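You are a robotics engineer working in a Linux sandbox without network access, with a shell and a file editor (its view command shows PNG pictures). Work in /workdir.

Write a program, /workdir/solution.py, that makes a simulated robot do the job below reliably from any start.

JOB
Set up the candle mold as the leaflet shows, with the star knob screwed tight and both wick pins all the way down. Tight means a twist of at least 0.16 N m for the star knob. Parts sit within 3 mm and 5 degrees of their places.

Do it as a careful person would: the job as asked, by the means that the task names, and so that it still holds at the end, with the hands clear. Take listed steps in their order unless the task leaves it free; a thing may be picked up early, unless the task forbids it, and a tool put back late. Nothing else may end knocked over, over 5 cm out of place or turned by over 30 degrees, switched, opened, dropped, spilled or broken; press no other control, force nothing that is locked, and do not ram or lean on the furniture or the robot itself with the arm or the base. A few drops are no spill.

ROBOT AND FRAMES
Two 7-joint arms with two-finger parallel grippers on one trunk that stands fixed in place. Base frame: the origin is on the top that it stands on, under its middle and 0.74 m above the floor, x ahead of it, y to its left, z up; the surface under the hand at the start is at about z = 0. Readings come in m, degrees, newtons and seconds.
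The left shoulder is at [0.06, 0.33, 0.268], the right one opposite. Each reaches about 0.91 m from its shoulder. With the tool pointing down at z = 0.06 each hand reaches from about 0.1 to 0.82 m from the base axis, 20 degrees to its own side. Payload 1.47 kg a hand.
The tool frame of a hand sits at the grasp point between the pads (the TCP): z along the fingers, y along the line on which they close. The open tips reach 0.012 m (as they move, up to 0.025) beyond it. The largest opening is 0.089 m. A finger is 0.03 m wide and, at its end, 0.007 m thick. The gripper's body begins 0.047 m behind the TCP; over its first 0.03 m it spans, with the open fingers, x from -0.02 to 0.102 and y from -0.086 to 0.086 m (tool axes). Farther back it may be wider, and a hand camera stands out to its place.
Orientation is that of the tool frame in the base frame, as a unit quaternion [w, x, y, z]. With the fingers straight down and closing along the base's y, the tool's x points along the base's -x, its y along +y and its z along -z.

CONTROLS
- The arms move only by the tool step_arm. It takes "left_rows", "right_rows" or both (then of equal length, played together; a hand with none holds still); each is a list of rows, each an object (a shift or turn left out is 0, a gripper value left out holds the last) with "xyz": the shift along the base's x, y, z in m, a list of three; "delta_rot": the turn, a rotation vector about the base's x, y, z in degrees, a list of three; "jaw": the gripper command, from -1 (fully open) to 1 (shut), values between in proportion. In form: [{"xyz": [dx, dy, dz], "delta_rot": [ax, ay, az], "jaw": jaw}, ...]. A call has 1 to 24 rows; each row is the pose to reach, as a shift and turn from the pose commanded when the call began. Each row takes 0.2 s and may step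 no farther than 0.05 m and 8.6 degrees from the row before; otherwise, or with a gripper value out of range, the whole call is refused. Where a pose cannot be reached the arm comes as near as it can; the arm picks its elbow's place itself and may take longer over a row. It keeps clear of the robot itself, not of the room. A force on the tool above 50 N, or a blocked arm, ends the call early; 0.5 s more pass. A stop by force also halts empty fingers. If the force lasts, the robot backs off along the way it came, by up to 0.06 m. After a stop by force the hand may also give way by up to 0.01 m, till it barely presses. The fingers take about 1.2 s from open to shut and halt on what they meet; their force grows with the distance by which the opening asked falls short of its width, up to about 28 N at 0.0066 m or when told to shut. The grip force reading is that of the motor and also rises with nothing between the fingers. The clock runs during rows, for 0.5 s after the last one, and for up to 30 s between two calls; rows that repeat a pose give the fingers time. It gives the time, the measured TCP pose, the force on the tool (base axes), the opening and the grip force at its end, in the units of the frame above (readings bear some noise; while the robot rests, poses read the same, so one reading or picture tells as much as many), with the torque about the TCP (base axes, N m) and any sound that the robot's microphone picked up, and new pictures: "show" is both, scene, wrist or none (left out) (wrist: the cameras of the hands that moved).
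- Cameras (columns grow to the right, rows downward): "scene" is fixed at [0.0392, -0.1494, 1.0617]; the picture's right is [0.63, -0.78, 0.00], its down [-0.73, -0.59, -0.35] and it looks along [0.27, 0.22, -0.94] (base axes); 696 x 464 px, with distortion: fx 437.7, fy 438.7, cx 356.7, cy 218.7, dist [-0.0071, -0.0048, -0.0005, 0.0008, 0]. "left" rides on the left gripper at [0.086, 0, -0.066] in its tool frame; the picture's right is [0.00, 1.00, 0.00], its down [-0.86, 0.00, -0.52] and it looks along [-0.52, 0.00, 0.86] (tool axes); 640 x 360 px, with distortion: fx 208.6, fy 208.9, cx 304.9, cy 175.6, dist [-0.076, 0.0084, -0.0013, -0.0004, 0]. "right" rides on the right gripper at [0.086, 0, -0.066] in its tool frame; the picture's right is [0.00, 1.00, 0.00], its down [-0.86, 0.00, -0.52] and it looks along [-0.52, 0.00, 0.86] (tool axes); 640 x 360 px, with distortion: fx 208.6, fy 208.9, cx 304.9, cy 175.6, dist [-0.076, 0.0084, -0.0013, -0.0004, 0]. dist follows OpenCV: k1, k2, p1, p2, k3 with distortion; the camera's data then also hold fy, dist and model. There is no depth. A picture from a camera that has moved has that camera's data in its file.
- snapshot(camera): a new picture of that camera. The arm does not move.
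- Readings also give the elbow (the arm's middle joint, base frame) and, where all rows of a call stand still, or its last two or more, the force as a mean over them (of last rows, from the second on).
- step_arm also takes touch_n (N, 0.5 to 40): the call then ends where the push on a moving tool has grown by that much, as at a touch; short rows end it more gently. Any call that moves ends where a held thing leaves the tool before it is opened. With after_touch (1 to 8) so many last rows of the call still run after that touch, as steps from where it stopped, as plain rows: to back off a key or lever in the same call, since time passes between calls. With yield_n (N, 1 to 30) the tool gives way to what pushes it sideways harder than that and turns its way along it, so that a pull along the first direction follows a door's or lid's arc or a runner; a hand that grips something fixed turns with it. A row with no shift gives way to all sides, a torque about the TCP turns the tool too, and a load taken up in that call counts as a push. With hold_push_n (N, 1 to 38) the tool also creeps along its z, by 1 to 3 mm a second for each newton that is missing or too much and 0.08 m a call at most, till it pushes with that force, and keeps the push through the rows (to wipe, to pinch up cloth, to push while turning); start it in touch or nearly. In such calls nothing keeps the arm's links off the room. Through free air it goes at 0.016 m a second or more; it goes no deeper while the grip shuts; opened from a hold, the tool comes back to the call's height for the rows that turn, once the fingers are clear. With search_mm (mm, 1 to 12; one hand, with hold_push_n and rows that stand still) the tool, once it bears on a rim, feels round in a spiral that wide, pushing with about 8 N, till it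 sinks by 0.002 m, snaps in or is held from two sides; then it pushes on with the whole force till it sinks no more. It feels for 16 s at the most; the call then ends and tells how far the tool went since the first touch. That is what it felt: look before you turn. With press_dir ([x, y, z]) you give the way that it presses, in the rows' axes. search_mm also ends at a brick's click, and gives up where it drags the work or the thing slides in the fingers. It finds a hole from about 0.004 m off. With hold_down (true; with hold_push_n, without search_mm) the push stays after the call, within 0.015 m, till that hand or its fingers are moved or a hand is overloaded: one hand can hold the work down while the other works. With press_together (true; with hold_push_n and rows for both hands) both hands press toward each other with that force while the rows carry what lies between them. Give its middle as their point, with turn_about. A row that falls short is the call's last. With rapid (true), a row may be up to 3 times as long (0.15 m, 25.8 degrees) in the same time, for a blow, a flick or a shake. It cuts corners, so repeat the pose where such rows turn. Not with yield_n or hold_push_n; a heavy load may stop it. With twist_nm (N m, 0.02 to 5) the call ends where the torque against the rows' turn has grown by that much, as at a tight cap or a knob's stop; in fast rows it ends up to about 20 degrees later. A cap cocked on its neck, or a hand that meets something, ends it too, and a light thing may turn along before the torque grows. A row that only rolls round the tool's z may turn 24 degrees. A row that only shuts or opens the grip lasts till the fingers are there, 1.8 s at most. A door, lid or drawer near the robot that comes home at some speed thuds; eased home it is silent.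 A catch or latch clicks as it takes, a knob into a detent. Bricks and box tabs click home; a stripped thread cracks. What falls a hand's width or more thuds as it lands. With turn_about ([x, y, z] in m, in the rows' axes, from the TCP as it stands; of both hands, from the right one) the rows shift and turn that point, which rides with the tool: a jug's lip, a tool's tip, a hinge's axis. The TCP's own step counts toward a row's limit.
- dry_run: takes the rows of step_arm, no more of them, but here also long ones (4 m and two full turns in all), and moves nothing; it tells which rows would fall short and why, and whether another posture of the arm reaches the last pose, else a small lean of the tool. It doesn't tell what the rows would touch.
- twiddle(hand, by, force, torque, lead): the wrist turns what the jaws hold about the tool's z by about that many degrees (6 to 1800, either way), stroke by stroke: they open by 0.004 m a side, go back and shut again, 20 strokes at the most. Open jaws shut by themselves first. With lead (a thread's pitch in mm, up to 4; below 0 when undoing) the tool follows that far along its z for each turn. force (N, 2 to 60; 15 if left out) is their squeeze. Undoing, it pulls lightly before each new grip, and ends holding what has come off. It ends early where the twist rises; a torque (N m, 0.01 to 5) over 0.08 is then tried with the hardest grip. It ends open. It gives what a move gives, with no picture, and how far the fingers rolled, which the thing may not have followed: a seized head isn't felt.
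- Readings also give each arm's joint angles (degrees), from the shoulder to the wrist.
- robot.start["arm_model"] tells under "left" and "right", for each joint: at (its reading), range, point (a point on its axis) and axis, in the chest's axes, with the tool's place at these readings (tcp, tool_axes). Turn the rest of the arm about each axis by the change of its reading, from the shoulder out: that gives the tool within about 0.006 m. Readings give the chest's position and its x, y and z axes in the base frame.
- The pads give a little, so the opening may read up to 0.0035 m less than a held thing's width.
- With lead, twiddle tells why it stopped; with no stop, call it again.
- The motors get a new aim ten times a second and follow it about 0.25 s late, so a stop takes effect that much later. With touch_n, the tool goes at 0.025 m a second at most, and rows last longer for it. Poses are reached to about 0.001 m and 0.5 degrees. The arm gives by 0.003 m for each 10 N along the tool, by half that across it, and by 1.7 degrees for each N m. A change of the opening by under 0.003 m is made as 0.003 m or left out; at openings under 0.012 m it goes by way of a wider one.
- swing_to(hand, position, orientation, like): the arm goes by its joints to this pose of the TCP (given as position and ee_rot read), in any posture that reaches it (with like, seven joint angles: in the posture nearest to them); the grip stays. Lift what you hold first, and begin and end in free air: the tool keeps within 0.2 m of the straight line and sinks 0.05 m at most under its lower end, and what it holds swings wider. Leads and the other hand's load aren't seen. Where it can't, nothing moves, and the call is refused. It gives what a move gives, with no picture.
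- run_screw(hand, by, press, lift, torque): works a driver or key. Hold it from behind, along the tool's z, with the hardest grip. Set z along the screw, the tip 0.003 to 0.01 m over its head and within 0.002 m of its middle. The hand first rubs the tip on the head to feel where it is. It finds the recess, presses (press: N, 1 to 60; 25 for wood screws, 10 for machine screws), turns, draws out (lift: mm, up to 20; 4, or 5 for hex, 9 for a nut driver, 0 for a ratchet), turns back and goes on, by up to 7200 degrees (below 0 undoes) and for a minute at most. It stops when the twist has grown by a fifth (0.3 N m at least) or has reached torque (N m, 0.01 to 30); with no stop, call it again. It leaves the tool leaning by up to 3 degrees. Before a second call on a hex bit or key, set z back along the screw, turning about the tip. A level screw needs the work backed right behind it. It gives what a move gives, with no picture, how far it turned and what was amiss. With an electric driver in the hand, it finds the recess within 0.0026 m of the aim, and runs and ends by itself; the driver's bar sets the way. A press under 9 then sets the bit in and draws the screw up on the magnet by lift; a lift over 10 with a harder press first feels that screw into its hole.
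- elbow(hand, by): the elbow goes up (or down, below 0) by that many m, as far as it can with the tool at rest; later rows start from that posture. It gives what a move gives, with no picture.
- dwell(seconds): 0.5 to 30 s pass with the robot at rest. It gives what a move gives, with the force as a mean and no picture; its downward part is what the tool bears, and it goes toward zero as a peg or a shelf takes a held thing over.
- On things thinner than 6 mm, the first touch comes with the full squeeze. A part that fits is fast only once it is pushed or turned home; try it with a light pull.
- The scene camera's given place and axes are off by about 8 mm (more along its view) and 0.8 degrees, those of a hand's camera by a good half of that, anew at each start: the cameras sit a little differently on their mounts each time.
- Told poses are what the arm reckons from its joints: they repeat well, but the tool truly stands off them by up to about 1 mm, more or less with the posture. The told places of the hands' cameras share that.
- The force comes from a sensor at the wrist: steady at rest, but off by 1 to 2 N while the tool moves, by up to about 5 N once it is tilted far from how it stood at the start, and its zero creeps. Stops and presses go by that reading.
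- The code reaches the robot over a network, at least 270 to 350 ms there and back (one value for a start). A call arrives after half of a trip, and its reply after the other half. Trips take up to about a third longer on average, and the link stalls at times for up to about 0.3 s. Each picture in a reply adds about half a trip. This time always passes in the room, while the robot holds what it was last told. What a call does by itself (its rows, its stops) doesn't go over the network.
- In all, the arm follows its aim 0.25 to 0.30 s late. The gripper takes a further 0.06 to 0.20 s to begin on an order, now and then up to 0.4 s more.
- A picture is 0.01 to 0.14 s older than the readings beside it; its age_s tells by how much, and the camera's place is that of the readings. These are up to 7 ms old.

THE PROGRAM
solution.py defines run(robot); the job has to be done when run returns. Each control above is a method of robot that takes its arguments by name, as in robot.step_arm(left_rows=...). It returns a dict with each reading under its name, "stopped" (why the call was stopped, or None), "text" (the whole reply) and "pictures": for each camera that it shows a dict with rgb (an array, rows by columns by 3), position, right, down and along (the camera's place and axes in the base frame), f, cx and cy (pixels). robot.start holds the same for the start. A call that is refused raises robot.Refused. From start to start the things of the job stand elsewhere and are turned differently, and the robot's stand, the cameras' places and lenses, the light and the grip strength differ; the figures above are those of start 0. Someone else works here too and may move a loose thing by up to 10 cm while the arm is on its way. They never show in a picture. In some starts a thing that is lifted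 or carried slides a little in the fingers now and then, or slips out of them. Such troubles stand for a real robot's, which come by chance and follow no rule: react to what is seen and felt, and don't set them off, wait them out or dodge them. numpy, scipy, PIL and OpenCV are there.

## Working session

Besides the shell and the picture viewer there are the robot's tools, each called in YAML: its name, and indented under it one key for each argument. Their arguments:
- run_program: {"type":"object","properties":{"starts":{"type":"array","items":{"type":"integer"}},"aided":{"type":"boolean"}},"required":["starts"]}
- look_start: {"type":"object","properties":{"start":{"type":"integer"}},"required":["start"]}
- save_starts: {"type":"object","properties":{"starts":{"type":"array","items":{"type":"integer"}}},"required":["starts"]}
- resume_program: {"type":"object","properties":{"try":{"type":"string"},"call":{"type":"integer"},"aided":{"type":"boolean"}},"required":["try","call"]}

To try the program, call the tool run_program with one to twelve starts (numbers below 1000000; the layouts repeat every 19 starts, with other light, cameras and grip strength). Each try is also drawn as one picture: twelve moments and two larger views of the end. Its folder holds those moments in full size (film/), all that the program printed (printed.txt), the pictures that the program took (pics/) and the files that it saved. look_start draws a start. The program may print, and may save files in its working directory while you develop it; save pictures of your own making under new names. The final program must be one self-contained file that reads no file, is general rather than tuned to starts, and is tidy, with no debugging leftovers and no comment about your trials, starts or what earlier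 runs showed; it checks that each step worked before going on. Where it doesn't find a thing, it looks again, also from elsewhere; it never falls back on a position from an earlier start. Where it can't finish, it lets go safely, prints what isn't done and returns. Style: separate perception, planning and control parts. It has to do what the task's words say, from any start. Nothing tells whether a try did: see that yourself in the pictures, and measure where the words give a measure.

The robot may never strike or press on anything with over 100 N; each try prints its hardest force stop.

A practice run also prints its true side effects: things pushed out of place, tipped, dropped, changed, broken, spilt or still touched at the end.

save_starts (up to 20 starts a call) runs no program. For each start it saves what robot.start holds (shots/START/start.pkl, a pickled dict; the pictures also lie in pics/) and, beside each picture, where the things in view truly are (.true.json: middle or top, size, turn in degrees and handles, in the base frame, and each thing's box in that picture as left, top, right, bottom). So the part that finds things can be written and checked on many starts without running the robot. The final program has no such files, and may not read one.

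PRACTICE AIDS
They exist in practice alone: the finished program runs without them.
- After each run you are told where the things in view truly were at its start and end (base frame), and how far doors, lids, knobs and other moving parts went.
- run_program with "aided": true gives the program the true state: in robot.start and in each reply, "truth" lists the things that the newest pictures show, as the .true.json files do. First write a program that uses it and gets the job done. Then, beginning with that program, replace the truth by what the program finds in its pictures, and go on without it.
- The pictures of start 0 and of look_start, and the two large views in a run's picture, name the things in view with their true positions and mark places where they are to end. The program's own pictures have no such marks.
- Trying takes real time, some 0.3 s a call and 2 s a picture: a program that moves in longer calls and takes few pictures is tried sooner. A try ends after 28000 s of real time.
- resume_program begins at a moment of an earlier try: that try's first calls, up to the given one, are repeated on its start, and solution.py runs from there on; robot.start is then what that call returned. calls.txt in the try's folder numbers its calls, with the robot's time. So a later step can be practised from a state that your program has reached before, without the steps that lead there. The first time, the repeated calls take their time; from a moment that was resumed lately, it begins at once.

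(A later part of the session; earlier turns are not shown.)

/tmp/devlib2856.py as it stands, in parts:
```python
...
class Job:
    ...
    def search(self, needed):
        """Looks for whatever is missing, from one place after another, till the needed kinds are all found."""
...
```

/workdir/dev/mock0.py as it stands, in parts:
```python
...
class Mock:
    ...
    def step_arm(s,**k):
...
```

run_program:
  starts: [90,91,92,93,94,95,96,97,98,99,120,121]

```text
start 90: the program ran to its end; ended at 615 s after 224 calls; force stops 0; side effects: none; picture: runs/028_start90/film.png
truly, at the start (base frame, m): mold base middle [0.251, 0.115, 0.062], turned -73.0 degrees; mold seal middle [0.205, 0.283, 0.018], turned -90.0 degrees; mold tube middle [0.265, 0.37, 0.052], turned -90.0 degrees; wick pin middle [0.273, 0.281, 0.07], turned -90.0 degrees; mold seal middle [0.158, -0.104, 0.016], turned -31.0 degrees; mold tube middle [0.418, -0.203, 0.024], turned -100.0 degrees; wick pin middle [0.271, -0.081, 0.07], turned -90.0 degrees; mold yoke middle [0.332, 0.325, 0.018], turned -90.0 degrees; star knob middle [0.265, -0.193, 0.021], turned -7.0 degrees; candle mold leaflet middle [0.492, 0.151, 0.133], turned -85.0 degrees; star knob board middle [0.26, -0.125, 0.025], turned -90.0 degrees; yoke board middle [0.26, 0.325, 0.025], turned -90.0 degrees
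truly, at the end (base frame, m): mold base middle [0.251, 0.116, 0.062], turned -73.0 degrees; mold seal middle [0.265, 0.073, 0.019], turned -176.0 degrees; mold tube middle [0.238, 0.159, 0.062], turned -99.0 degrees; wick pin middle [0.265, 0.074, 0.08], turned 163.0 degrees; mold seal middle [0.238, 0.159, 0.019], turned -55.0 degrees; mold tube middle [0.265, 0.074, 0.062], turned 132.0 degrees; wick pin middle [0.238, 0.159, 0.08], turned -18.0 degrees; mold yoke middle [0.251, 0.116, 0.108], turned -73.0 degrees; star knob middle [0.251, 0.116, 0.128], turned -121.0 degrees
At the seal: things at the seal are not as they were.
The mold is set up.
se:l10 se:l0 se:l-15 tu:r10 tu:r-30 yo:r0 kn:l0 pi:l0 pi:r0 cpu 96

start 91: the program ran to its end; ended at 604 s after 219 calls; force stops 0; side effects: none; picture: runs/028_start91/film.png
truly, at the start (base frame, m): mold base middle [0.25, 0.124, 0.062], turned -84.0 degrees; mold seal middle [0.205, 0.283, 0.018], turned -90.0 degrees; mold tube middle [0.265, 0.37, 0.052], turned -90.0 degrees; wick pin middle [0.273, 0.281, 0.07], turned -90.0 degrees; mold seal middle [0.156, -0.143, 0.016], turned -137.0 degrees; mold tube middle [0.338, -0.263, 0.024], turned 3.0 degrees; wick pin middle [0.271, -0.081, 0.07], turned -90.0 degrees; mold yoke middle [0.332, 0.325, 0.018], turned -90.0 degrees; star knob middle [0.261, -0.199, 0.021], turned -120.0 degrees; candle mold leaflet middle [0.497, 0.131, 0.133], turned -89.0 degrees; star knob board middle [0.26, -0.125, 0.025], turned -90.0 degrees; yoke board middle [0.26, 0.325, 0.025], turned -90.0 degrees
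truly, at the end (base frame, m): mold base middle [0.25, 0.127, 0.062], turned -85.0 degrees; mold seal middle [0.246, 0.171, 0.019], turned 40.0 degrees; mold tube middle [0.255, 0.082, 0.062], turned -63.0 degrees; wick pin middle [0.254, 0.082, 0.08], turned -174.0 degrees; mold seal middle [0.255, 0.082, 0.019], turned 158.0 degrees; mold tube middle [0.245, 0.171, 0.062], turned -121.0 degrees; wick pin middle [0.246, 0.172, 0.08], turned -18.0 degrees; mold yoke middle [0.25, 0.127, 0.108], turned -85.0 degrees; star knob middle [0.25, 0.127, 0.128], turned -166.0 degrees
The mold is set up.
se:l-20 se:r-30 tu:r10 tu:r-30 yo:r0 kn:l0 pi:r0 pi:r0 cpu 104

start 92: the program ran to its end; ended at 554 s after 224 calls; force stops 0; side effects: none; picture: runs/028_start92/film.png
truly, at the start (base frame, m): mold base middle [0.492, 0.036, 0.062], turned -178.0 degrees; mold seal middle [0.683, 0.095, 0.018], turned 180.0 degrees; mold tube middle [0.77, 0.035, 0.052], turned 180.0 degrees; wick pin middle [0.681, 0.027, 0.07], turned 180.0 degrees; mold seal middle [0.297, 0.144, 0.015], turned 101.0 degrees; mold tube middle [0.263, 0.054, 0.052], turned 125.0 degrees; wick pin middle [0.319, 0.029, 0.07], turned -180.0 degrees; mold yoke middle [0.725, -0.032, 0.018], turned 180.0 degrees; star knob middle [0.203, -0.026, 0.021], turned -68.0 degrees; candle mold leaflet middle [0.606, -0.19, 0.133], turned 176.0 degrees; star knob board middle [0.275, 0.04, 0.025], turned 180.0 degrees; yoke board middle [0.725, 0.04, 0.025], turned 180.0 degrees
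truly, at the end (base frame, m): mold base middle [0.492, 0.036, 0.062], turned -178.0 degrees; mold seal middle [0.537, 0.038, 0.019], turned 87.0 degrees; mold tube middle [0.447, 0.034, 0.062], turned 169.0 degrees; wick pin middle [0.537, 0.037, 0.08], turned -127.0 degrees; mold seal middle [0.447, 0.034, 0.019], turned -43.0 degrees; mold tube middle [0.537, 0.038, 0.062], turned 169.0 degrees; wick pin middle [0.447, 0.035, 0.08], turned -143.0 degrees; mold yoke middle [0.492, 0.036, 0.108], turned -179.0 degrees; star knob middle [0.492, 0.036, 0.128], turned -130.0 degrees
At the seal: things at the seal are not as they were.
At the seal: things at the seal are not as they were.
The mold is set up.
se:l10 se:r10 se:r0 se:r0 tu:l0 tu:l20 yo:r15 kn:l0 pi:l0 pi:l0 cpu 50

start 93: the program ran to its end; ended at 583 s after 247 calls; force stops 0; side effects: none; picture: runs/028_start93/film.png
truly, at the start (base frame, m): mold base middle [0.475, -0.052, 0.062], turned -2.0 degrees; mold seal middle [0.317, -0.095, 0.018], turned 0.0 degrees; mold tube middle [0.23, -0.035, 0.052], turned 0.0 degrees; wick pin middle [0.319, -0.027, 0.07], turned 0.0 degrees; mold seal middle [0.683, -0.095, 0.018], turned 0.0 degrees; mold tube middle [0.874, -0.002, 0.024], turned -85.0 degrees; wick pin middle [0.681, -0.027, 0.07], turned 0.0 degrees; mold yoke middle [0.275, 0.032, 0.018], turned 0.0 degrees; star knob middle [0.75, -0.069, 0.021], turned -73.0 degrees; candle mold leaflet middle [0.551, 0.185, 0.133], turned 4.0 degrees; yoke board middle [0.275, -0.04, 0.025], turned 0.0 degrees
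truly, at the end (base frame, m): mold base middle [0.475, -0.052, 0.062], turned -2.0 degrees; mold seal middle [0.431, -0.05, 0.019], turned 37.0 degrees; mold tube middle [0.43, -0.05, 0.062], turned 26.0 degrees; wick pin middle [0.43, -0.05, 0.08], turned 51.0 degrees; mold seal middle [0.52, -0.054, 0.019], turned 90.0 degrees; mold tube middle [0.52, -0.053, 0.062], turned -83.0 degrees; wick pin middle [0.52, -0.053, 0.08], turned -51.0 degrees; mold yoke middle [0.475, -0.052, 0.108], turned -2.0 degrees; star knob middle [0.475, -0.052, 0.128], turned -133.0 degrees
At the tube: things at the tube are not as they were.
At the knob: things at the knob are not as they were.
At the knob: the right arm was stopped on its way: stopped (right hand): the held thing left the tool; the commanded pose is now the measured one.
The mold is set up.
se:l0 se:r10 tu:l0 tu:r-50 tu:r-50 yo:r0 kn:r0 kn:r-10* kn:l0 pi:l0 pi:r0 cpu 49

start 94: the program ran to its end; ended at 719 s after 259 calls; force stops 0; side effects: none; picture: runs/028_start94/film.png
truly, at the start (base frame, m): mold base middle [0.256, 0.129, 0.062], turned -80.0 degrees; mold seal middle [0.205, 0.283, 0.018], turned -90.0 degrees; mold tube middle [0.265, 0.37, 0.052], turned -90.0 degrees; wick pin middle [0.273, 0.281, 0.07], turned -90.0 degrees; mold seal middle [0.161, -0.202, 0.018], turned -91.0 degrees; mold tube middle [0.285, -0.209, 0.052], turned 106.0 degrees; wick pin middle [0.267, -0.098, 0.07], turned -92.0 degrees; mold yoke middle [0.332, 0.325, 0.018], turned -90.0 degrees; star knob middle [0.377, -0.106, 0.016], turned 104.0 degrees; candle mold leaflet middle [0.532, 0.073, 0.133], turned -85.0 degrees; yoke board middle [0.26, 0.325, 0.025], turned -90.0 degrees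; star knob board middle [0.255, -0.142, 0.025], turned -92.0 degrees
truly, at the end (base frame, m): mold base middle [0.261, 0.131, 0.062], turned -87.0 degrees; mold seal middle [0.259, 0.175, 0.019], turned 38.0 degrees; mold tube middle [0.259, 0.175, 0.062], turned -83.0 degrees; wick pin middle [0.263, 0.086, 0.08], turned -21.0 degrees; mold seal middle [0.264, 0.086, 0.019], turned 128.0 degrees; mold tube middle [0.264, 0.086, 0.062], turned 79.0 degrees; wick pin middle [0.259, 0.176, 0.08], turned -47.0 degrees; mold yoke middle [0.261, 0.131, 0.108], turned -88.0 degrees; star knob middle [0.261, 0.131, 0.128], turned -146.0 degrees
The mold is set up.
se:l-20 se:r-30 tu:l0 tu:r10 yo:r0 kn:l-75* kn:r60* kn:l0 pi:r0 pi:r0 cpu 148

start 95: the program ran to its end; ended at 575 s after 222 calls; force stops 0; side effects: none; picture: runs/028_start95/film.png
truly, at the start (base frame, m): mold base middle [0.261, 0.128, 0.062], turned -85.0 degrees; mold seal middle [0.205, 0.283, 0.018], turned -90.0 degrees; mold tube middle [0.265, 0.37, 0.052], turned -90.0 degrees; wick pin middle [0.273, 0.281, 0.07], turned -90.0 degrees; mold seal middle [0.201, -0.083, 0.018], turned -90.0 degrees; mold tube middle [0.382, -0.258, 0.025], turned 7.0 degrees; wick pin middle [0.269, -0.081, 0.07], turned -90.0 degrees; mold yoke middle [0.332, 0.325, 0.018], turned -90.0 degrees; star knob middle [0.19, -0.202, 0.021], turned 169.0 degrees; candle mold leaflet middle [0.532, 0.119, 0.133], turned -82.0 degrees; star knob board middle [0.257, -0.125, 0.025], turned -90.0 degrees; yoke board middle [0.26, 0.325, 0.025], turned -90.0 degrees
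truly, at the end (base frame, m): mold base middle [0.261, 0.129, 0.062], turned -85.0 degrees; mold seal middle [0.257, 0.173, 0.019], turned 41.0 degrees; mold tube middle [0.265, 0.084, 0.062], turned -116.0 degrees; wick pin middle [0.265, 0.084, 0.08], turned -51.0 degrees; mold seal middle [0.265, 0.084, 0.019], turned -136.0 degrees; mold tube middle [0.257, 0.172, 0.062], turned 137.0 degrees; wick pin middle [0.257, 0.172, 0.08], turned 5.0 degrees; mold yoke middle [0.261, 0.128, 0.108], turned -85.0 degrees; star knob middle [0.261, 0.129, 0.128], turned 149.0 degrees
The mold is set up.
se:r0 se:r-30 tu:r10 tu:r-30 yo:r0 kn:r0 pi:r0 pi:r0 cpu 93

start 96: the program ran to its end; ended at 529 s after 212 calls; force stops 0; side effects: none; picture: runs/028_start96/film.png
truly, at the start (base frame, m): mold base middle [0.509, 0.045, 0.062], turned -179.0 degrees; mold seal middle [0.683, 0.095, 0.018], turned 180.0 degrees; mold tube middle [0.77, 0.035, 0.052], turned 180.0 degrees; wick pin middle [0.681, 0.027, 0.07], turned 180.0 degrees; mold seal middle [0.31, 0.101, 0.018], turned 179.0 degrees; mold tube middle [0.211, 0.101, 0.052], turned 158.0 degrees; wick pin middle [0.311, 0.033, 0.07], turned 179.0 degrees; mold yoke middle [0.725, -0.032, 0.018], turned 180.0 degrees; star knob middle [0.213, -0.003, 0.021], turned -21.0 degrees; candle mold leaflet middle [0.596, -0.202, 0.133], turned 171.0 degrees; star knob board middle [0.267, 0.047, 0.025], turned 179.0 degrees; yoke board middle [0.725, 0.04, 0.025], turned 180.0 degrees
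truly, at the end (base frame, m): mold base middle [0.509, 0.045, 0.062], turned -179.0 degrees; mold seal middle [0.554, 0.046, 0.019], turned 84.0 degrees; mold tube middle [0.554, 0.046, 0.062], turned 74.0 degrees; wick pin middle [0.465, 0.045, 0.08], turned -130.0 degrees; mold seal middle [0.464, 0.044, 0.019], turned -130.0 degrees; mold tube middle [0.465, 0.045, 0.062], turned -177.0 degrees; wick pin middle [0.555, 0.046, 0.08], turned -97.0 degrees; mold yoke middle [0.509, 0.046, 0.108], turned -179.0 degrees; star knob middle [0.509, 0.045, 0.128], turned -76.0 degrees
The mold is set up.
se:l0 se:l10 tu:l0 tu:l20 yo:r15 kn:l0 pi:l0 pi:l0 cpu 40

start 97: the simulator could not run this start; take another

start 98: the program ran to its end; ended at 543 s after 216 calls; force stops 0; side effects: none; picture: runs/028_start98/film.png
truly, at the start (base frame, m): mold base middle [0.48, -0.043, 0.062], turned 2.0 degrees; mold seal middle [0.267, -0.095, 0.018], turned 0.0 degrees; mold tube middle [0.18, -0.035, 0.052], turned 0.0 degrees; wick pin middle [0.269, -0.027, 0.07], turned 0.0 degrees; mold seal middle [0.662, -0.084, 0.018], turned 120.0 degrees; mold tube middle [0.811, -0.157, 0.024], turned -129.0 degrees; wick pin middle [0.64, -0.028, 0.07], turned 0.0 degrees; mold yoke middle [0.225, 0.032, 0.018], turned 0.0 degrees; star knob middle [0.702, 0.044, 0.021], turned -121.0 degrees; candle mold leaflet middle [0.539, 0.223, 0.133], turned -11.0 degrees; star knob board middle [0.684, -0.039, 0.025], turned 0.0 degrees; yoke board middle [0.225, -0.04, 0.025], turned 0.0 degrees
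truly, at the end (base frame, m): mold base middle [0.48, -0.043, 0.062], turned 1.0 degrees; mold seal middle [0.435, -0.044, 0.019], turned 49.0 degrees; mold tube middle [0.435, -0.044, 0.062], turned 15.0 degrees; wick pin middle [0.434, -0.045, 0.08], turned 36.0 degrees; mold seal middle [0.524, -0.041, 0.019], turned -145.0 degrees; mold tube middle [0.524, -0.041, 0.062], turned -112.0 degrees; wick pin middle [0.524, -0.042, 0.08], turned 55.0 degrees; mold yoke middle [0.48, -0.043, 0.108], turned 2.0 degrees; star knob middle [0.48, -0.043, 0.128], turned 172.0 degrees
The mold is set up.
se:l0 se:r0 tu:l0 tu:r-45 yo:r0 kn:l0 pi:l0 pi:l0 cpu 44

start 99: the program ran to its end; ended at 542 s after 219 calls; force stops 0; side effects: none; picture: runs/028_start99/film.png
truly, at the start (base frame, m): mold base middle [0.48, -0.054, 0.062], turned -18.0 degrees; mold seal middle [0.317, -0.095, 0.018], turned 0.0 degrees; mold tube middle [0.23, -0.035, 0.052], turned 0.0 degrees; wick pin middle [0.319, -0.027, 0.07], turned 0.0 degrees; mold seal middle [0.712, -0.091, 0.018], turned 142.0 degrees; mold tube middle [0.846, 0.093, 0.025], turned -48.0 degrees; wick pin middle [0.681, -0.029, 0.07], turned 0.0 degrees; mold yoke middle [0.275, 0.032, 0.018], turned 0.0 degrees; star knob middle [0.691, 0.026, 0.021], turned -131.0 degrees; candle mold leaflet middle [0.562, 0.195, 0.133], turned -5.0 degrees; yoke board middle [0.275, -0.04, 0.025], turned 0.0 degrees
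truly, at the end (base frame, m): mold base middle [0.48, -0.054, 0.062], turned -18.0 degrees; mold seal middle [0.438, -0.04, 0.019], turned 32.0 degrees; mold tube middle [0.438, -0.041, 0.062], turned -4.0 degrees; wick pin middle [0.438, -0.04, 0.08], turned 42.0 degrees; mold seal middle [0.523, -0.068, 0.019], turned -167.0 degrees; mold tube middle [0.523, -0.068, 0.062], turned -155.0 degrees; wick pin middle [0.524, -0.068, 0.08], turned 55.0 degrees; mold yoke middle [0.481, -0.054, 0.108], turned -18.0 degrees; star knob middle [0.48, -0.054, 0.128], turned -88.0 degrees
The mold is set up.
se:l0 se:r10 tu:l0 tu:r-45 yo:r0 kn:l0 pi:l0 pi:r0 cpu 43

start 120: the program ran to its end; ended at 561 s after 235 calls; force stops 0; side effects: none; picture: runs/028_start120/film.png
truly, at the start (base frame, m): mold base middle [0.517, -0.05, 0.062], turned -5.0 degrees; mold seal middle [0.317, -0.095, 0.018], turned 0.0 degrees; mold tube middle [0.23, -0.035, 0.052], turned 0.0 degrees; wick pin middle [0.319, -0.027, 0.07], turned 0.0 degrees; mold seal middle [0.719, -0.111, 0.018], turned -151.0 degrees; mold tube middle [0.792, 0.02, 0.052], turned 162.0 degrees; wick pin middle [0.69, -0.036, 0.07], turned 9.0 degrees; mold yoke middle [0.275, 0.032, 0.018], turned 0.0 degrees; star knob middle [0.725, 0.026, 0.021], turned 9.0 degrees; yoke board middle [0.275, -0.04, 0.025], turned 0.0 degrees; candle mold leaflet middle [0.606, 0.357, 0.133], turned 83.0 degrees
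truly, at the end (base frame, m): mold base middle [0.517, -0.05, 0.062], turned -5.0 degrees; mold seal middle [0.472, -0.046, 0.019], turned 42.0 degrees; mold tube middle [0.562, -0.054, 0.062], turned 57.0 degrees; wick pin middle [0.562, -0.055, 0.08], turned 42.0 degrees; mold seal middle [0.562, -0.054, 0.019], turned -137.0 degrees; mold tube middle [0.472, -0.046, 0.062], turned 156.0 degrees; wick pin middle [0.473, -0.046, 0.08], turned 86.0 degrees; mold yoke middle [0.518, -0.05, 0.108], turned -5.0 degrees; star knob middle [0.517, -0.05, 0.128], turned -55.0 degrees
The mold is set up.
se:r0 se:l0 tu:l0 tu:l20 yo:l0 kn:l10* kn:r0 pi:l0 pi:r0 cpu 44

start 121: the program ran to its end; ended at 568 s after 220 calls; force stops 0; side effects: none; picture: runs/028_start121/film.png
truly, at the start (base frame, m): mold base middle [0.25, 0.12, 0.062], turned -63.0 degrees; mold seal middle [0.205, 0.283, 0.018], turned -90.0 degrees; mold tube middle [0.265, 0.37, 0.052], turned -90.0 degrees; wick pin middle [0.273, 0.281, 0.07], turned -90.0 degrees; mold seal middle [0.177, -0.169, 0.018], turned -154.0 degrees; mold tube middle [0.252, -0.175, 0.052], turned 81.0 degrees; wick pin middle [0.271, -0.081, 0.07], turned -90.0 degrees; mold yoke middle [0.332, 0.325, 0.018], turned -90.0 degrees; star knob middle [0.224, -0.094, 0.021], turned -164.0 degrees; candle mold leaflet middle [0.505, 0.151, 0.133], turned -83.0 degrees; yoke board middle [0.26, 0.325, 0.025], turned -90.0 degrees; star knob board middle [0.26, -0.125, 0.025], turned -90.0 degrees
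truly, at the end (base frame, m): mold base middle [0.251, 0.12, 0.062], turned -64.0 degrees; mold seal middle [0.271, 0.08, 0.019], turned -155.0 degrees; mold tube middle [0.27, 0.08, 0.062], turned -56.0 degrees; wick pin middle [0.231, 0.16, 0.08], turned -154.0 degrees; mold seal middle [0.231, 0.16, 0.019], turned -97.0 degrees; mold tube middle [0.231, 0.16, 0.062], turned 122.0 degrees; wick pin middle [0.271, 0.079, 0.08], turned -34.0 degrees; mold yoke middle [0.251, 0.12, 0.108], turned -64.0 degrees; star knob middle [0.251, 0.12, 0.128], turned 157.0 degrees
The mold is set up.
se:l10 se:l-15 tu:l0 tu:r10 yo:r0 kn:l0 pi:r0 pi:l0 cpu 92
```

```bash
cd /workdir/runs; grep -n 'kn:' 028_start94/log.txt | head; awk '/kn:l-75/{f=1} f' 028_start94/log.txt | cut -c1-210 | head -150
```

```text
274:>> take ('kn:l-75*', 5.6)
308:>> take ('kn:r60*', 9.5)
341:>> take ('kn:l0', 1.1)
>> take ('kn:l-75*', 5.6)
   c140 t330 step_ l 1x jaw=-0.21  -> [200.0, 599.6, 399.7] F[0.2, 0.0, 0.0] Tz0.0 op54.0/0 
   c141 t333 swing r   -> [470.1, -298.0, 425.8] F[0.5, 0.0, 0.0] Tz0.02 op38.4/0 
   c142 t336 swing r   -> [201.2, -599.8, 400.1] F[-0.1, -0.2, 0.0] Tz0.0 op38.4/0 
   c143 t338 swing l   -> [304.0, 478.0, 398.1] F[0.3, 0.4, 0.2] Tz0.0 op54.0/0 
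   c144 t341 swing l   -> [396.5, -101.1, 174.8] F[-0.2, 0.1, 0.2] Tz0.0 op54.0/0 
>> look_at 
   c145 view41
<< look_at ('knob', None, 0.85)
   c146 t345 step_ l 3x xyz=[0.0, -0.0, -102.8]  -> [397.6, -101.0, 72.4] F[0.1, 0.1, -0.2] Tz0.02 op54.0/0 
>> look_at 
   c147 view42
<< look_at ('knob', None, 0.72)
   c148 t348 step_ l 6x xyz=[-9.6, -2.9, -38.5] delta_rot=[1.02, 1.31, 1.97] {'touch_n': 5} -> [388.1, -104.1, 34.0] F[0.0, 0.0, 0.0] Tz0.0 op54.0/0 
   c149 t350 step_ l 1x jaw=1.0  -> [388.0, -104.1, 34.1] F[0.0, -0.2, 0.3] Tz0.0 op36.1/28 
   c150 t352 step_ l 5x xyz=[0.0, 0.0, 147.7] delta_rot=[-1.02, -1.31, -1.97]  -> [387.3, -103.4, 181.0] F[0.4, 0.1, 0.1] Tz-0.01 op36.1/28 
   c151 view43
>> check_hold 
<< check_hold (None, [0.68, 0.7, 0.7, 0.72])
>> deliver 
>> set_down 
   c152 t356 swing l   -> [435.7, -210.4, 182.1] F[0.0, 0.1, -0.2] Tz0.01 op36.1/28 
   c153 view44
>> check_hold 
<< check_hold (None, [0.62, 0.62, 0.64, 0.63])
   c154 t358 step_ l 4x xyz=[0.2, 0.1, -138.6]  -> [435.9, -210.4, 43.1] F[0.4, 0.0, -0.3] Tz-0.01 op36.1/28 
   c155 t361 step_ l 12x xyz=[0.0, 0.0, -12.0] {'touch_n': 3} -> [435.8, -210.3, 34.7] F[0.1, 0.1, 0.8] Tz0.0 op36.1/28 stopped in row 12 (left hand): the force on the tool changed by as much as was asked; the 
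   c156 t363 step_ l 1x jaw=-0.21  -> [435.8, -210.3, 34.7] F[0.0, 0.1, 0.2] Tz0.0 op54.3/0 
   c157 t364 step_ l 2x xyz=[-4.0, 9.6, 38.6]  -> [431.5, -199.8, 72.8] F[0.2, 0.1, -0.2] Tz0.0 op54.3/0 
   c158 t365 step_ l 3x xyz=[-0.5, 0.3, 101.7] delta_rot=[-0.06, -0.01, 0.3]  -> [431.1, -199.7, 174.8] F[0.2, -0.1, 0.2] Tz0.0 op54.3/0 
>> search 
   c159 view45
>> fetch 
<< fetch 138
>> take ('kn:r60*', 9.5)
   c160 t398 step_ r 1x jaw=-0.21  -> [199.8, -600.2, 400.0] F[-0.2, -0.3, 0.1] Tz0.0 op54.3/0 
   c161 t401 swing l   -> [345.0, 337.8, 398.6] F[0.0, 0.2, -0.4] Tz0.0 op54.3/0 
   c162 t403 swing l   -> [199.7, 600.2, 400.7] F[0.0, -0.1, 0.2] Tz0.0 op54.3/0 
   c163 t406 swing r   -> [429.3, -187.1, 174.8] F[0.1, -0.6, 0.2] Tz0.01 op54.3/0 
>> look_at 
   c164 view46
<< look_at ('knob', None, 0.84)
   c165 t408 step_ r 3x xyz=[-0.0, 0.0, -107.6]  -> [429.1, -187.2, 67.4] F[0.3, -0.9, 0.3] Tz0.0 op54.3/0 
>> look_at 
   c166 view47
<< look_at ('knob', None, 0.68)
   c167 t413 step_ r 6x xyz=[6.5, -19.3, -35.3] delta_rot=[0.89, 0.56, 1.35] {'touch_n': 5} -> [435.3, -205.4, 32.4] F[-0.3, -0.5, 0.2] Tz0.04 op54.3/0 
   c168 t415 step_ r 1x jaw=1.0  -> [435.3, -205.4, 32.3] F[0.0, -0.7, 0.4] Tz0.03 op36.1/28 
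   c169 t417 step_ r 5x xyz=[0.0, 0.0, 146.4] delta_rot=[-0.89, -0.56, -1.35]  -> [434.7, -206.1, 178.5] F[-0.1, -0.7, -0.2] Tz0.03 op36.1/28 
   c170 view48
>> check_hold 
<< check_hold (None, [0.72, 0.74, 0.7, 0.75])
>> deliver 
>> set_down 
   c171 t419 swing r   -> [433.6, -212.6, 203.1] F[0.2, -0.8, 0.2] Tz-0.04 op36.1/28 
   c172 t422 swing r   -> [428.9, -234.7, 175.9] F[-0.6, 0.0, 0.6] Tz-0.05 op36.1/28 
   c173 view49
>> check_hold 
<< check_hold (None, [0.64, 0.67, 0.73, 0.77])
   c174 t424 step_ r 4x xyz=[0.1, 0.1, -139.5]  -> [429.1, -234.9, 35.6] F[-0.5, 0.1, 1.2] Tz-0.04 op36.1/28 
   c175 t427 step_ r 12x xyz=[0.0, 0.0, -12.0] {'touch_n': 3} -> [429.1, -234.4, 26.7] F[-0.5, -0.1, 1.3] Tz-0.02 op36.1/28 stopped in row 12 (right hand): the force on the tool changed by as much as was asked;
   c176 t429 step_ r 1x jaw=-0.21  -> [429.1, -234.4, 26.7] F[-0.7, -0.1, 1.0] Tz-0.07 op53.5/0 
   c177 t430 step_ r 2x xyz=[18.6, -29.2, 20.0]  -> [447.3, -263.6, 46.7] F[-0.7, 0.3, 1.0] Tz-0.05 op53.5/0 
   c178 view50
   c179 t433 step_ r 4x xyz=[-0.1, -0.2, 128.3] delta_rot=[0.13, -0.06, -0.11]  -> [447.7, -263.8, 175.6] F[-0.6, 0.3, 0.8] Tz-0.03 op53.5/0 
>> fetch 
<< fetch 141
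>> take ('kn:l0', 1.1)
   c180 t435 step_ l 1x jaw=-0.12  -> [200.5, 599.9, 400.5] F[0.2, -0.1, -0.1] Tz0.0 op50.4/0 
   c181 t438 swing r   -> [199.7, -599.5, 399.9] F[0.1, -0.4, 0.1] Tz0.01 op53.5/0 
   c182 t441 swing l   -> [345.7, 324.7, 398.8] F[0.1, 0.2, 0.0] Tz0.0 op50.4/0 
   c183 t444 swing l   -> [420.6, -219.5, 175.2] F[-0.1, -0.1, 0.1] Tz0.0 op50.4/0 
>> look_at 
   c184 view51
<< look_at ('knob', None, 0.84)
   c185 t448 step_ l 3x xyz=[0.0, -0.0, -99.3]  -> [420.5, -221.2, 76.8] F[0.0, 0.0, 0.0] Tz-0.01 op50.4/0 
>> look_at 
   c186 view52
<< look_at ('knob', None, 0.81)
   c187 t451 step_ l 6x xyz=[0.7, -1.6, -40.1] delta_rot=[0.34, -0.06, -0.84] {'touch_n': 5} -> [421.0, -222.0, 36.5] F[-0.1, -0.2, 0.1] Tz0.0 op50.4/0 
   c188 t454 step_ l 1x jaw=1.0  -> [420.9, -222.3, 36.7] F[-0.5, 0.4, 2.0] Tz-0.01 op31.9/28 
   c189 t456 step_ l 5x xyz=[0.0, 0.0, 144.9] delta_rot=[-0.34, 0.06, 0.84]  -> [420.2, -221.8, 180.8] F[0.4, -0.4, 0.0] Tz0.0 op31.9/28 
   c190 view53
>> check_hold 
<< check_hold (None, [0.74, 0.74, 0.74, 0.74])
>> deliver 
   c191 t460 swing l   -> [256.7, 129.0, 188.1] F[0.1, 0.0, -0.2] Tz-0.01 op31.9/28 
>> insert 
>> sight 
>> look_at 
   c192 view54
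>> check_hold 
<< check_hold (None, [0.85, 0.83, 0.82, 0.82])
<< look_at ('base', None, 0.78)
<< sight ([256.7, 128.6, 153.3], [0.0, -0.3, 36.6])
   c193 t462 step_ l 2x xyz=[0.0, -0.5, -17.7] delta_rot=[0.01, 0.01, 0.28]  -> [257.2, 128.3, 170.3] F[-0.1, -0.1, -0.2] Tz0.01 op31.9/28 
>> sight 
>> look_at 
   c194 view55
>> check_hold 
<< check_hold (None, [0.77, 0.77, 0.77, 0.79])
<< look_at ('base', None, 0.75)
<< sight ([257.2, 128.3, 153.3], [0.0, -0.3, 36.6])
   c195 t464 step_ l 1x xyz=[0.5, -0.3, -7.0]  -> [257.1, 128.4, 163.2] F[-0.4, -0.1, -0.2] Tz0.0 op31.9/28 
>> lower 
   c196 t465 step_ l 5x xyz=[0.0, 0.0, -4.7] {'touch_n': 3} -> [256.3, 129.4, 159.9] F[-2.5, 1.8, 1.8] Tz0.01 op31.9/28 stopped in row 4 (left hand): the force on the tool changed by as much as was asked; the c
   c197 t467 step_ l 3x xyz=[0.0, 0.0, 0.0] {'hold_push_n': 5} -> [256.3, 129.3, 159.9] F[-3.0, 6.4, 6.8] Tz-0.02 op31.9/28 
<< lower -0.6
>> start_thread 
   c198 t471 step_ l 17x delta_rot=[0.12, 0.55, -200.0] {'hold_push_n': 4, 'twist_nm': 0.12} -> [256.1, 128.5, 159.2] F[-4.0, 2.9, 3.7] Tz0.01 op31.9/28 
   c199 t472 step_ l 1x xyz=[0.0, 0.0, 0.8]  -> [256.0, 128.5, 159.2] F[-3.5, 2.2, 1.7] Tz0.02 op31.9/28 
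   c200 t473 step_ l 1x xyz=[0.0, 0.0, 0.8]  -> [256.0, 128.5, 159.2] F[-2.4, 1.2, -0.9] Tz0.02 op31.9/28 
   c201 t474 step_ l 1x xyz=[0.0, 0.0, 0.8]  -> [256.0, 128.5, 159.2] F[-2.5, 1.2, -1.1] Tz0.02 op31.9/28 
   c202 t475 step_ l 1x xyz=[0.0, 0.0, 0.8]  -> [256.1, 128.5, 159.3] F[-2.1, 0.9, -4.7] Tz0.02 op31.9/28 
<< start_thread True
>> screw_down 
   c203 t541 twidd l  {'by': 1800, 'lead': 1.25, 'torque': 0.22} -> [260.8, 128.9, 156.2] F[0.1, 0.3, -0.1] Tz0.0 op47.9/0 
   c204 t618 twidd l  {'by': 1800, 'lead': 1.25, 'torque': 0.22} -> [261.1, 130.4, 153.0] F[0.3, 0.1, 0.0] Tz0.01 op48.4/0 the twist at the wrist rose to the torque asked for
   c205 t619 step_ l 1x jaw=1.0  -> [261.1, 130.4, 153.0] F[-1.1, 2.4, 1.4] Tz0.26 op33.9/28 
   c206 t620 step_ l 24x delta_rot=[0.02, -0.09, -24.0] {'hold_push_n': 8, 'twist_nm': 0.22} -> [261.2, 130.4, 152.9] F[-0.4, 1.3, 2.4] Tz0.23 op33.9/28 stopped in row 2 (left hand): the torque grew by the amou
<< screw_down True
   c207 t622 step_ l 1x jaw=-0.12  -> [261.2, 130.4, 152.8] F[0.1, -0.1, 0.2] Tz0.01 op50.1/0 
   c208 t623 step_ l 2x xyz=[-0.0, 0.2, 40.0]  -> [260.7, 130.8, 193.5] F[-0.1, -0.3, -0.2] Tz0.0 op50.1/0 
   c209 view56
report knob 0.27 [0.0, -0.1, -0.6] 0.0
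   c210 t628 step_ l 18x xyz=[-4.5, -1.5, 18.2] delta_rot=[0.29, -0.18, -137.44]  -> [256.4, 128.8, 210.5] F[0.5, 0.0, 0.2] Tz0.0 op50.1/0 
>> fetch 
<< fetch 144
>> take ('pi:r0', 1.4)
   c211 t630 step_ r 1x jaw=0.28  -> [199.9, -599.7, 399.9] F[-0.2, -0.5, -0.2] Tz0.01 op31.6/0 
   c212 t636 swing l   -> [199.7, 599.5, 400.1] F[0.0, 0.2, 0.2] Tz0.0 op50.1/0 
   c213 t638 swing r   -> [467.5, -271.2, 425.7] F[-0.1, -0.8, -0.6] Tz0.01 op31.6/0 
   c214 t640 swing r   -> [272.5, 282.1, 189.0] F[-0.3, -0.5, -0.1] Tz0.01 op31.6/0 
>> look_at 
   c215 view57
<< look_at ('pin', None, 0.81)
   c216 t642 step_ r 1x xyz=[0.0, 0.0, -15.0]  -> [274.4, 282.2, 175.1] F[0.1, -0.5, -0.1] Tz0.01 op31.6/0 
>> look_at 
   c217 view58
<< look_at ('pin', None, 0.82)
   c218 t646 step_ r 7x xyz=[-0.1, -0.7, -40.0] delta_rot=[0.08, 0.02, -0.24] {'touch_n': 5} -> [273.9, 280.6, 134.2] F[-0.4, -0.6, 0.0] Tz0.01 op31.6/0 
   c219 t648 step_ r 1x jaw=1.0  -> [273.9, 280.7, 134.5] F[0.0, -0.7, 0.3] Tz0.01 op14.0/28 
   c220 t650 step_ r 5x xyz=[0.0, 0.0, 134.5] delta_rot=[-0.08, -0.02, 0.24]  -> [274.2, 281.0, 269.0] F[-0.5, -0.4, -0.1] Tz0.01 op14.0/28 
   c221 view59
>> check_hold 
<< check_hold (None, [0.48, 0.54, 0.52, 0.5])
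>> deliver 
   c222 t653 swing r   -> [265.2, 84.9, 294.1] F[-0.2, -0.4, 0.0] Tz0.01 op14.0/28 
   c223 t654 swing r   -> [265.1, 85.5, 268.7] F[-0.4, -0.6, -0.1] Tz0.02 op14.0/28 
>> insert 
```

```bash
cd /workdir/runs; for d in 02[4578]_*; do [ -f $d/log.txt ] || continue; python3 - $d <<'E'
import sys,re
L=open(sys.argv[1]+'/log.txt').read().split('\n')
for i,l in enumerate(L):
    if l.startswith('<< screw_down'):
        a,b=L[i-2],L[i-1]
        f=lambda s:(re.search(r'Tz(\S+)',s).group(1),re.search(r' op(\S+)',s).group(1))
        r=re.search(r'row (\d+)',b)
        print(sys.argv[1][-9:],f(a),f(b),r and r.group(1),l[-5:],end=' | ')
print()
E
done | paste - - 
```

```text
4_start64 ('-0.07', '32.0/27') ('-0.19', '32.0/26') 3  True | 	4_start65 ('0.04', '31.9/28') ('-0.12', '31.9/28') 4  True | 
4_start66 ('0.01', '32.0/22') ('-0.2', '32.0/22') 3  True | 	4_start67 ('-0.09', '32.0/28') ('-0.1', '32.0/28') 4  True | 
4_start68 ('0.06', '31.8/28') ('-0.15', '31.8/28') 3  True | 	4_start70 ('0.04', '36.0/20') ('-0.06', '36.0/20') 3  True | 
4_start71 ('0.03', '31.8/23') ('-0.23', '31.8/23') 3  True | 	4_start72 ('-0.04', '32.0/22') ('0.03', '32.0/22') 3  True | 
4_start73 ('0.01', '32.0/28') ('-0.05', '32.0/28') 3  True | 	4_start74 ('0.01', '32.1/28') ('-0.17', '32.1/28') 3  True | 
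4_start75 ('0.08', '32.0/28') ('-0.15', '32.0/28') 3  True | 	
_start100 ('0.11', '31.9/28') ('-0.21', '31.9/28') 3  True | 	_start101 ('0.14', '31.9/28') ('0.16', '31.9/28') 6  True | 
_start102 ('-0.08', '32.0/23') ('-0.2', '32.0/23') 3  True | 	_start103 ('-0.13', '32.0/27') ('-0.23', '32.0/27') 3  True | 
_start104 ('-0.14', '32.0/28') ('-0.15', '32.0/28') 12  True | 	_start105 ('0.14', '32.0/28') ('0.1', '32.0/27') 9  True | 
_start106 ('0.04', '32.0/28') ('0.06', '32.0/28') 3  True | 	_start108 ('0.05', '32.0/28') ('0.1', '32.0/28') 3  True | 
_start109 ('0.03', '32.0/28') ('-0.07', '32.0/28') 3  True | 	_start110 ('0.06', '31.9/27') ('-0.17', '31.9/27') 4  True | 
_start111 ('0.06', '32.0/21') ('-0.09', '32.0/21') 3  True | 	_start112 ('-0.1', '31.9/24') ('0.05', '31.9/24') 3  True | 
7_start77 ('-0.17', '32.0/28') ('-0.04', '32.0/28') 3  True | 	7_start78 ('-0.08', '32.0/28') ('-0.22', '32.0/28') 3  True | 
7_start79 ('-0.13', '32.0/28') ('-0.03', '32.0/28') 7  True | 	7_start80 ('0.07', '31.9/28') ('-0.14', '31.9/28') 3  True | 
7_start81 ('-0.1', '32.0/23') ('-0.01', '32.0/23') 3  True | 	7_start82 ('0.07', '32.1/28') ('-0.06', '32.1/28') 3  True | 
7_start83 ('-0.08', '32.0/23') ('0.0', '32.0/23') 3  True | 	7_start84 ('0.06', '32.0/27') ('-0.12', '32.0/28') 3  True | 
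7_start86 ('0.03', '31.8/28') ('-0.15', '31.8/28') 11  True | 	7_start87 ('0.12', '31.9/24') ('-0.16', '31.9/24') 4  True | 
7_start89 ('-0.06', '32.4/28') ('0.08', '32.4/28') 3  True | 	_start120 ('-0.05', '31.9/28') ('-0.22', '31.9/28') 2  True | 
_start121 ('0.02', '31.9/28') ('-0.07', '31.9/28') 3  True | 	8_start90 ('0.0', '31.9/27') ('-0.13', '31.9/28') 4  True | 
8_start91 ('-0.13', '32.0/28') ('-0.07', '32.0/28') 3  True | 	8_start92 ('-0.02', '31.9/28') ('-0.25', '31.9/28') 3  True | 
8_start93 ('-0.17', '32.0/28') ('0.02', '32.0/28') 4  True | 	8_start94 ('0.26', '33.9/28') ('0.23', '33.9/28') 2  True | 
8_start95 ('-0.08', '32.0/28') ('-0.2', '32.0/28') 4  True | 	8_start96 ('-0.11', '32.0/24') ('0.09', '32.0/24') 9  True | 
8_start98 ('-0.11', '32.1/27') ('0.15', '32.1/28') 3  True | 	8_start99 ('0.02', '31.9/26') ('-0.19', '31.9/27') 3  True | 
```

```bash
cd /workdir/runs; for d in 027_start77 027_start78 027_start83 028_start94 027_start86; do echo $d; grep -n -A4 twiddle $d/calls.txt | tail -5 | cut -c1-200; done
cat > /workdir/solution.py <<'E'
import numpy as np
def run(robot):
    s = robot.start
    side = min(('left', 'right'), key=lambda h: s[h + '_position'][2])
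    from scipy.spatial.transform import Rotation
    def yaw(o):
        w, x, y, z = o[side + '_ee_rot']; R = Rotation.from_quat([x, y, z, w]).as_matrix(); return np.degrees(np.arctan2(R[1, 0], R[0, 0]))
    y0 = yaw(s); out = []
    for step in [-0.3] * 14 + [0.3] * 22:
        o = robot.step_arm(**{side + '_rows': [{'delta_rot': [0, 0, step]}] * 2})
        out.append('%.1f:%.2f' % ((yaw(o) - y0 + 180) % 360 - 180, o[side + '_ft_torque'][2]))
    print(s[side + '_ft_torque'][2], ' '.join(out))
E
```

```text
027_start77
160:160 428.3 s twiddle
161-161 430.0 s step_arm
162-162 431.3 s step_arm
163-163 432.8 s step_arm
164-164 434.1 s step_arm
027_start78
177:177 458.9 s twiddle
178-178 460.6 s step_arm
179-179 461.8 s step_arm
180-180 463.3 s step_arm
181-181 464.7 s step_arm
027_start83
198:198 529.1 s twiddle
199-199 530.8 s step_arm
200-200 532.1 s step_arm
201-201 533.6 s step_arm
202-202 534.9 s step_arm
028_start94
204:204 617.6 s twiddle
205-205 619.3 s step_arm
206-206 620.5 s step_arm
207-207 622.0 s step_arm
208-208 623.3 s step_arm
027_start86
170:170 515.8 s twiddle
171-171 517.5 s step_arm
172-172 522.1 s step_arm
173-173 523.6 s step_arm
174-174 525.2 s step_arm
```

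resume_program:
  try: "027_start77"
  call: 162

```text
start 77: the program ran to its end; ended at 478 s after 36 calls; force stops 0; side effects: mold knob is still touched; picture: runs/029_start77/film.png
truly, at the start (base frame, m): mold base middle [0.509, 0.045, 0.062], turned -179.0 degrees; mold seal middle [0.683, 0.095, 0.018], turned 180.0 degrees; mold tube middle [0.77, 0.035, 0.052], turned 180.0 degrees; wick pin middle [0.681, 0.027, 0.07], turned 180.0 degrees; mold seal middle [0.31, 0.101, 0.018], turned 179.0 degrees; mold tube middle [0.211, 0.101, 0.052], turned 158.0 degrees; wick pin middle [0.311, 0.033, 0.07], turned 179.0 degrees; mold yoke middle [0.725, -0.032, 0.018], turned 180.0 degrees; star knob middle [0.213, -0.003, 0.021], turned -21.0 degrees; candle mold leaflet middle [0.596, -0.202, 0.133], turned 171.0 degrees; star knob board middle [0.267, 0.047, 0.025], turned 179.0 degrees
truly, at the end (base frame, m): mold base middle [0.509, 0.046, 0.062], turned -179.0 degrees; mold seal middle [0.464, 0.045, 0.019], turned 62.0 degrees; mold tube middle [0.464, 0.046, 0.062], turned -142.0 degrees; wick pin middle [0.681, 0.027, 0.07], turned 180.0 degrees; mold seal middle [0.554, 0.047, 0.019], turned -133.0 degrees; mold tube middle [0.553, 0.047, 0.062], turned -154.0 degrees; wick pin middle [0.311, 0.033, 0.07], turned 179.0 degrees; mold yoke middle [0.509, 0.045, 0.108], turned -178.0 degrees; star knob middle [0.509, 0.046, 0.128], turned -67.0 degrees; yoke board middle [0.725, 0.04, 0.025], turned 180.0 degrees; candle mold leaflet middle [0.596, -0.202, 0.133], turned 171.0 degrees; star knob board middle [0.267, 0.047, 0.025], turned 179.0 degrees
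-0.04 -0.3:-0.08 -0.3:0.06 -0.7:0.21 -0.9:0.15 -1.1:0.21 -1.3:0.24 -1.5:0.23 -1.8:0.16 -2.1:0.18 -2.7:0.32 -2.8:0.17 -3.1:0.17 -3.3:0.27 -3.9:0.31 -3.9:0.05 -3.6:-0.13 -3.5:-0.09 -3.3:-0.10 -3.1:-0.14 -2.7:-0.12 -2.5:-0.18 -2.2:-0.18 -2.1:-0.18 -1.7:-0.18 -1.3:-0.22 -1.1:-0.17 -0.8:-0.20 -0.5:-0.21 -0.1:-0.12 0.2:-0.18 0.3:-0.17 0.7:-0.16 1.1:-0.19 1.4:-0.10 1.8:-0.17 2.1:-0.15
```

resume_program:
  try: "027_start78"
  call: 179

```text
start 78: the program ran to its end; ended at 508 s after 36 calls; force stops 0; side effects: mold knob is still touched; picture: runs/030_start78/film.png
truly, at the start (base frame, m): mold base middle [0.493, -0.043, 0.062], turned 7.0 degrees; mold seal middle [0.317, -0.095, 0.018], turned 0.0 degrees; mold tube middle [0.23, -0.035, 0.052], turned 0.0 degrees; wick pin middle [0.319, -0.027, 0.07], turned 0.0 degrees; mold seal middle [0.7, 0.029, 0.018], turned 94.0 degrees; mold tube middle [0.778, -0.114, 0.052], turned -131.0 degrees; wick pin middle [0.681, -0.025, 0.07], turned -5.0 degrees; mold yoke middle [0.275, 0.032, 0.018], turned 0.0 degrees; star knob middle [0.764, 0.008, 0.021], turned 58.0 degrees; candle mold leaflet middle [0.544, 0.224, 0.133], turned -11.0 degrees; star knob board middle [0.724, -0.04, 0.025], turned -5.0 degrees; yoke board middle [0.275, -0.04, 0.025], turned 0.0 degrees
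truly, at the end (base frame, m): mold base middle [0.493, -0.043, 0.062], turned 7.0 degrees; mold seal middle [0.449, -0.049, 0.019], turned 66.0 degrees; mold tube middle [0.449, -0.049, 0.062], turned 4.0 degrees; wick pin middle [0.319, -0.027, 0.07], turned 0.0 degrees; mold seal middle [0.538, -0.038, 0.019], turned 24.0 degrees; mold tube middle [0.538, -0.038, 0.062], turned -116.0 degrees; wick pin middle [0.681, -0.025, 0.07], turned -5.0 degrees; mold yoke middle [0.493, -0.043, 0.108], turned 7.0 degrees; star knob middle [0.493, -0.043, 0.128], turned -13.0 degrees; yoke board middle [0.275, -0.04, 0.025], turned 0.0 degrees; star knob board middle [0.724, -0.04, 0.025], turned -5.0 degrees; candle mold leaflet middle [0.544, 0.224, 0.133], turned -11.0 degrees
-0.22 -0.2:0.07 -0.3:0.14 -0.6:0.09 -0.7:-0.13 -0.7:0.18 -1.0:0.07 -1.5:0.05 -1.7:0.09 -2.0:0.27 -2.5:0.21 -2.8:-0.04 -2.9:0.21 -3.2:0.09 -3.5:-0.02 -3.7:-0.06 -3.7:0.21 -3.3:-0.13 -3.2:-0.21 -2.8:-0.14 -2.5:-0.18 -2.0:-0.10 -1.9:0.04 -1.6:-0.24 -1.3:-0.12 -1.0:-0.06 -0.7:-0.16 -0.4:-0.20 -0.1:-0.25 0.3:-0.18 0.3:-0.14 0.7:-0.23 1.1:-0.17 1.5:-0.12 1.7:-0.13 2.1:-0.13 2.3:-0.12
```

resume_program:
  try: "027_start86"
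  call: 172

```text
start 86: the program ran to its end; ended at 568 s after 36 calls; force stops 0; side effects: mold knob is still touched; picture: runs/031_start86/film.png
truly, at the start (base frame, m): mold base middle [0.26, 0.125, 0.062], turned -113.0 degrees; mold seal middle [0.205, 0.283, 0.018], turned -90.0 degrees; mold tube middle [0.265, 0.37, 0.052], turned -90.0 degrees; wick pin middle [0.273, 0.281, 0.07], turned -90.0 degrees; mold seal middle [0.363, -0.201, 0.016], turned 103.0 degrees; mold tube middle [0.246, -0.267, 0.024], turned -179.0 degrees; wick pin middle [0.271, -0.081, 0.07], turned -90.0 degrees; mold yoke middle [0.332, 0.325, 0.018], turned -90.0 degrees; star knob middle [0.169, -0.191, 0.021], turned 149.0 degrees; candle mold leaflet middle [0.518, 0.163, 0.133], turned -89.0 degrees; star knob board middle [0.26, -0.125, 0.025], turned -90.0 degrees; yoke board middle [0.26, 0.325, 0.025], turned -90.0 degrees
truly, at the end (base frame, m): mold base middle [0.26, 0.124, 0.062], turned -114.0 degrees; mold seal middle [0.242, 0.083, 0.019], turned -157.0 degrees; mold tube middle [0.278, 0.166, 0.062], turned -96.0 degrees; wick pin middle [0.273, 0.281, 0.07], turned -90.0 degrees; mold seal middle [0.279, 0.166, 0.019], turned 27.0 degrees; mold tube middle [0.242, 0.083, 0.062], turned -160.0 degrees; wick pin middle [0.271, -0.081, 0.07], turned -90.0 degrees; mold yoke middle [0.26, 0.125, 0.108], turned -114.0 degrees; star knob middle [0.26, 0.124, 0.128], turned 57.0 degrees; yoke board middle [0.26, 0.325, 0.025], turned -90.0 degrees; candle mold leaflet middle [0.518, 0.163, 0.133], turned -89.0 degrees; star knob board middle [0.26, -0.125, 0.025], turned -90.0 degrees
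0.03 0.2:0.03 -0.1:0.08 -0.5:0.12 -0.7:0.02 -1.0:0.13 -1.3:0.11 -1.4:0.01 -1.8:0.20 -2.0:0.13 -2.2:0.10 -2.5:0.12 -2.8:0.10 -3.3:0.14 -3.6:0.10 -3.6:0.04 -3.6:-0.02 -3.3:-0.11 -2.9:-0.10 -2.8:-0.07 -2.4:-0.13 -2.1:-0.06 -1.8:-0.15 -1.6:0.01 -1.4:-0.11 -1.0:-0.10 -0.7:-0.14 -0.3:-0.19 -0.1:-0.06 0.2:-0.07 0.5:-0.19 0.8:-0.11 1.1:-0.17 1.4:-0.07 1.7:-0.14 2.1:-0.18 2.2:-0.14
```

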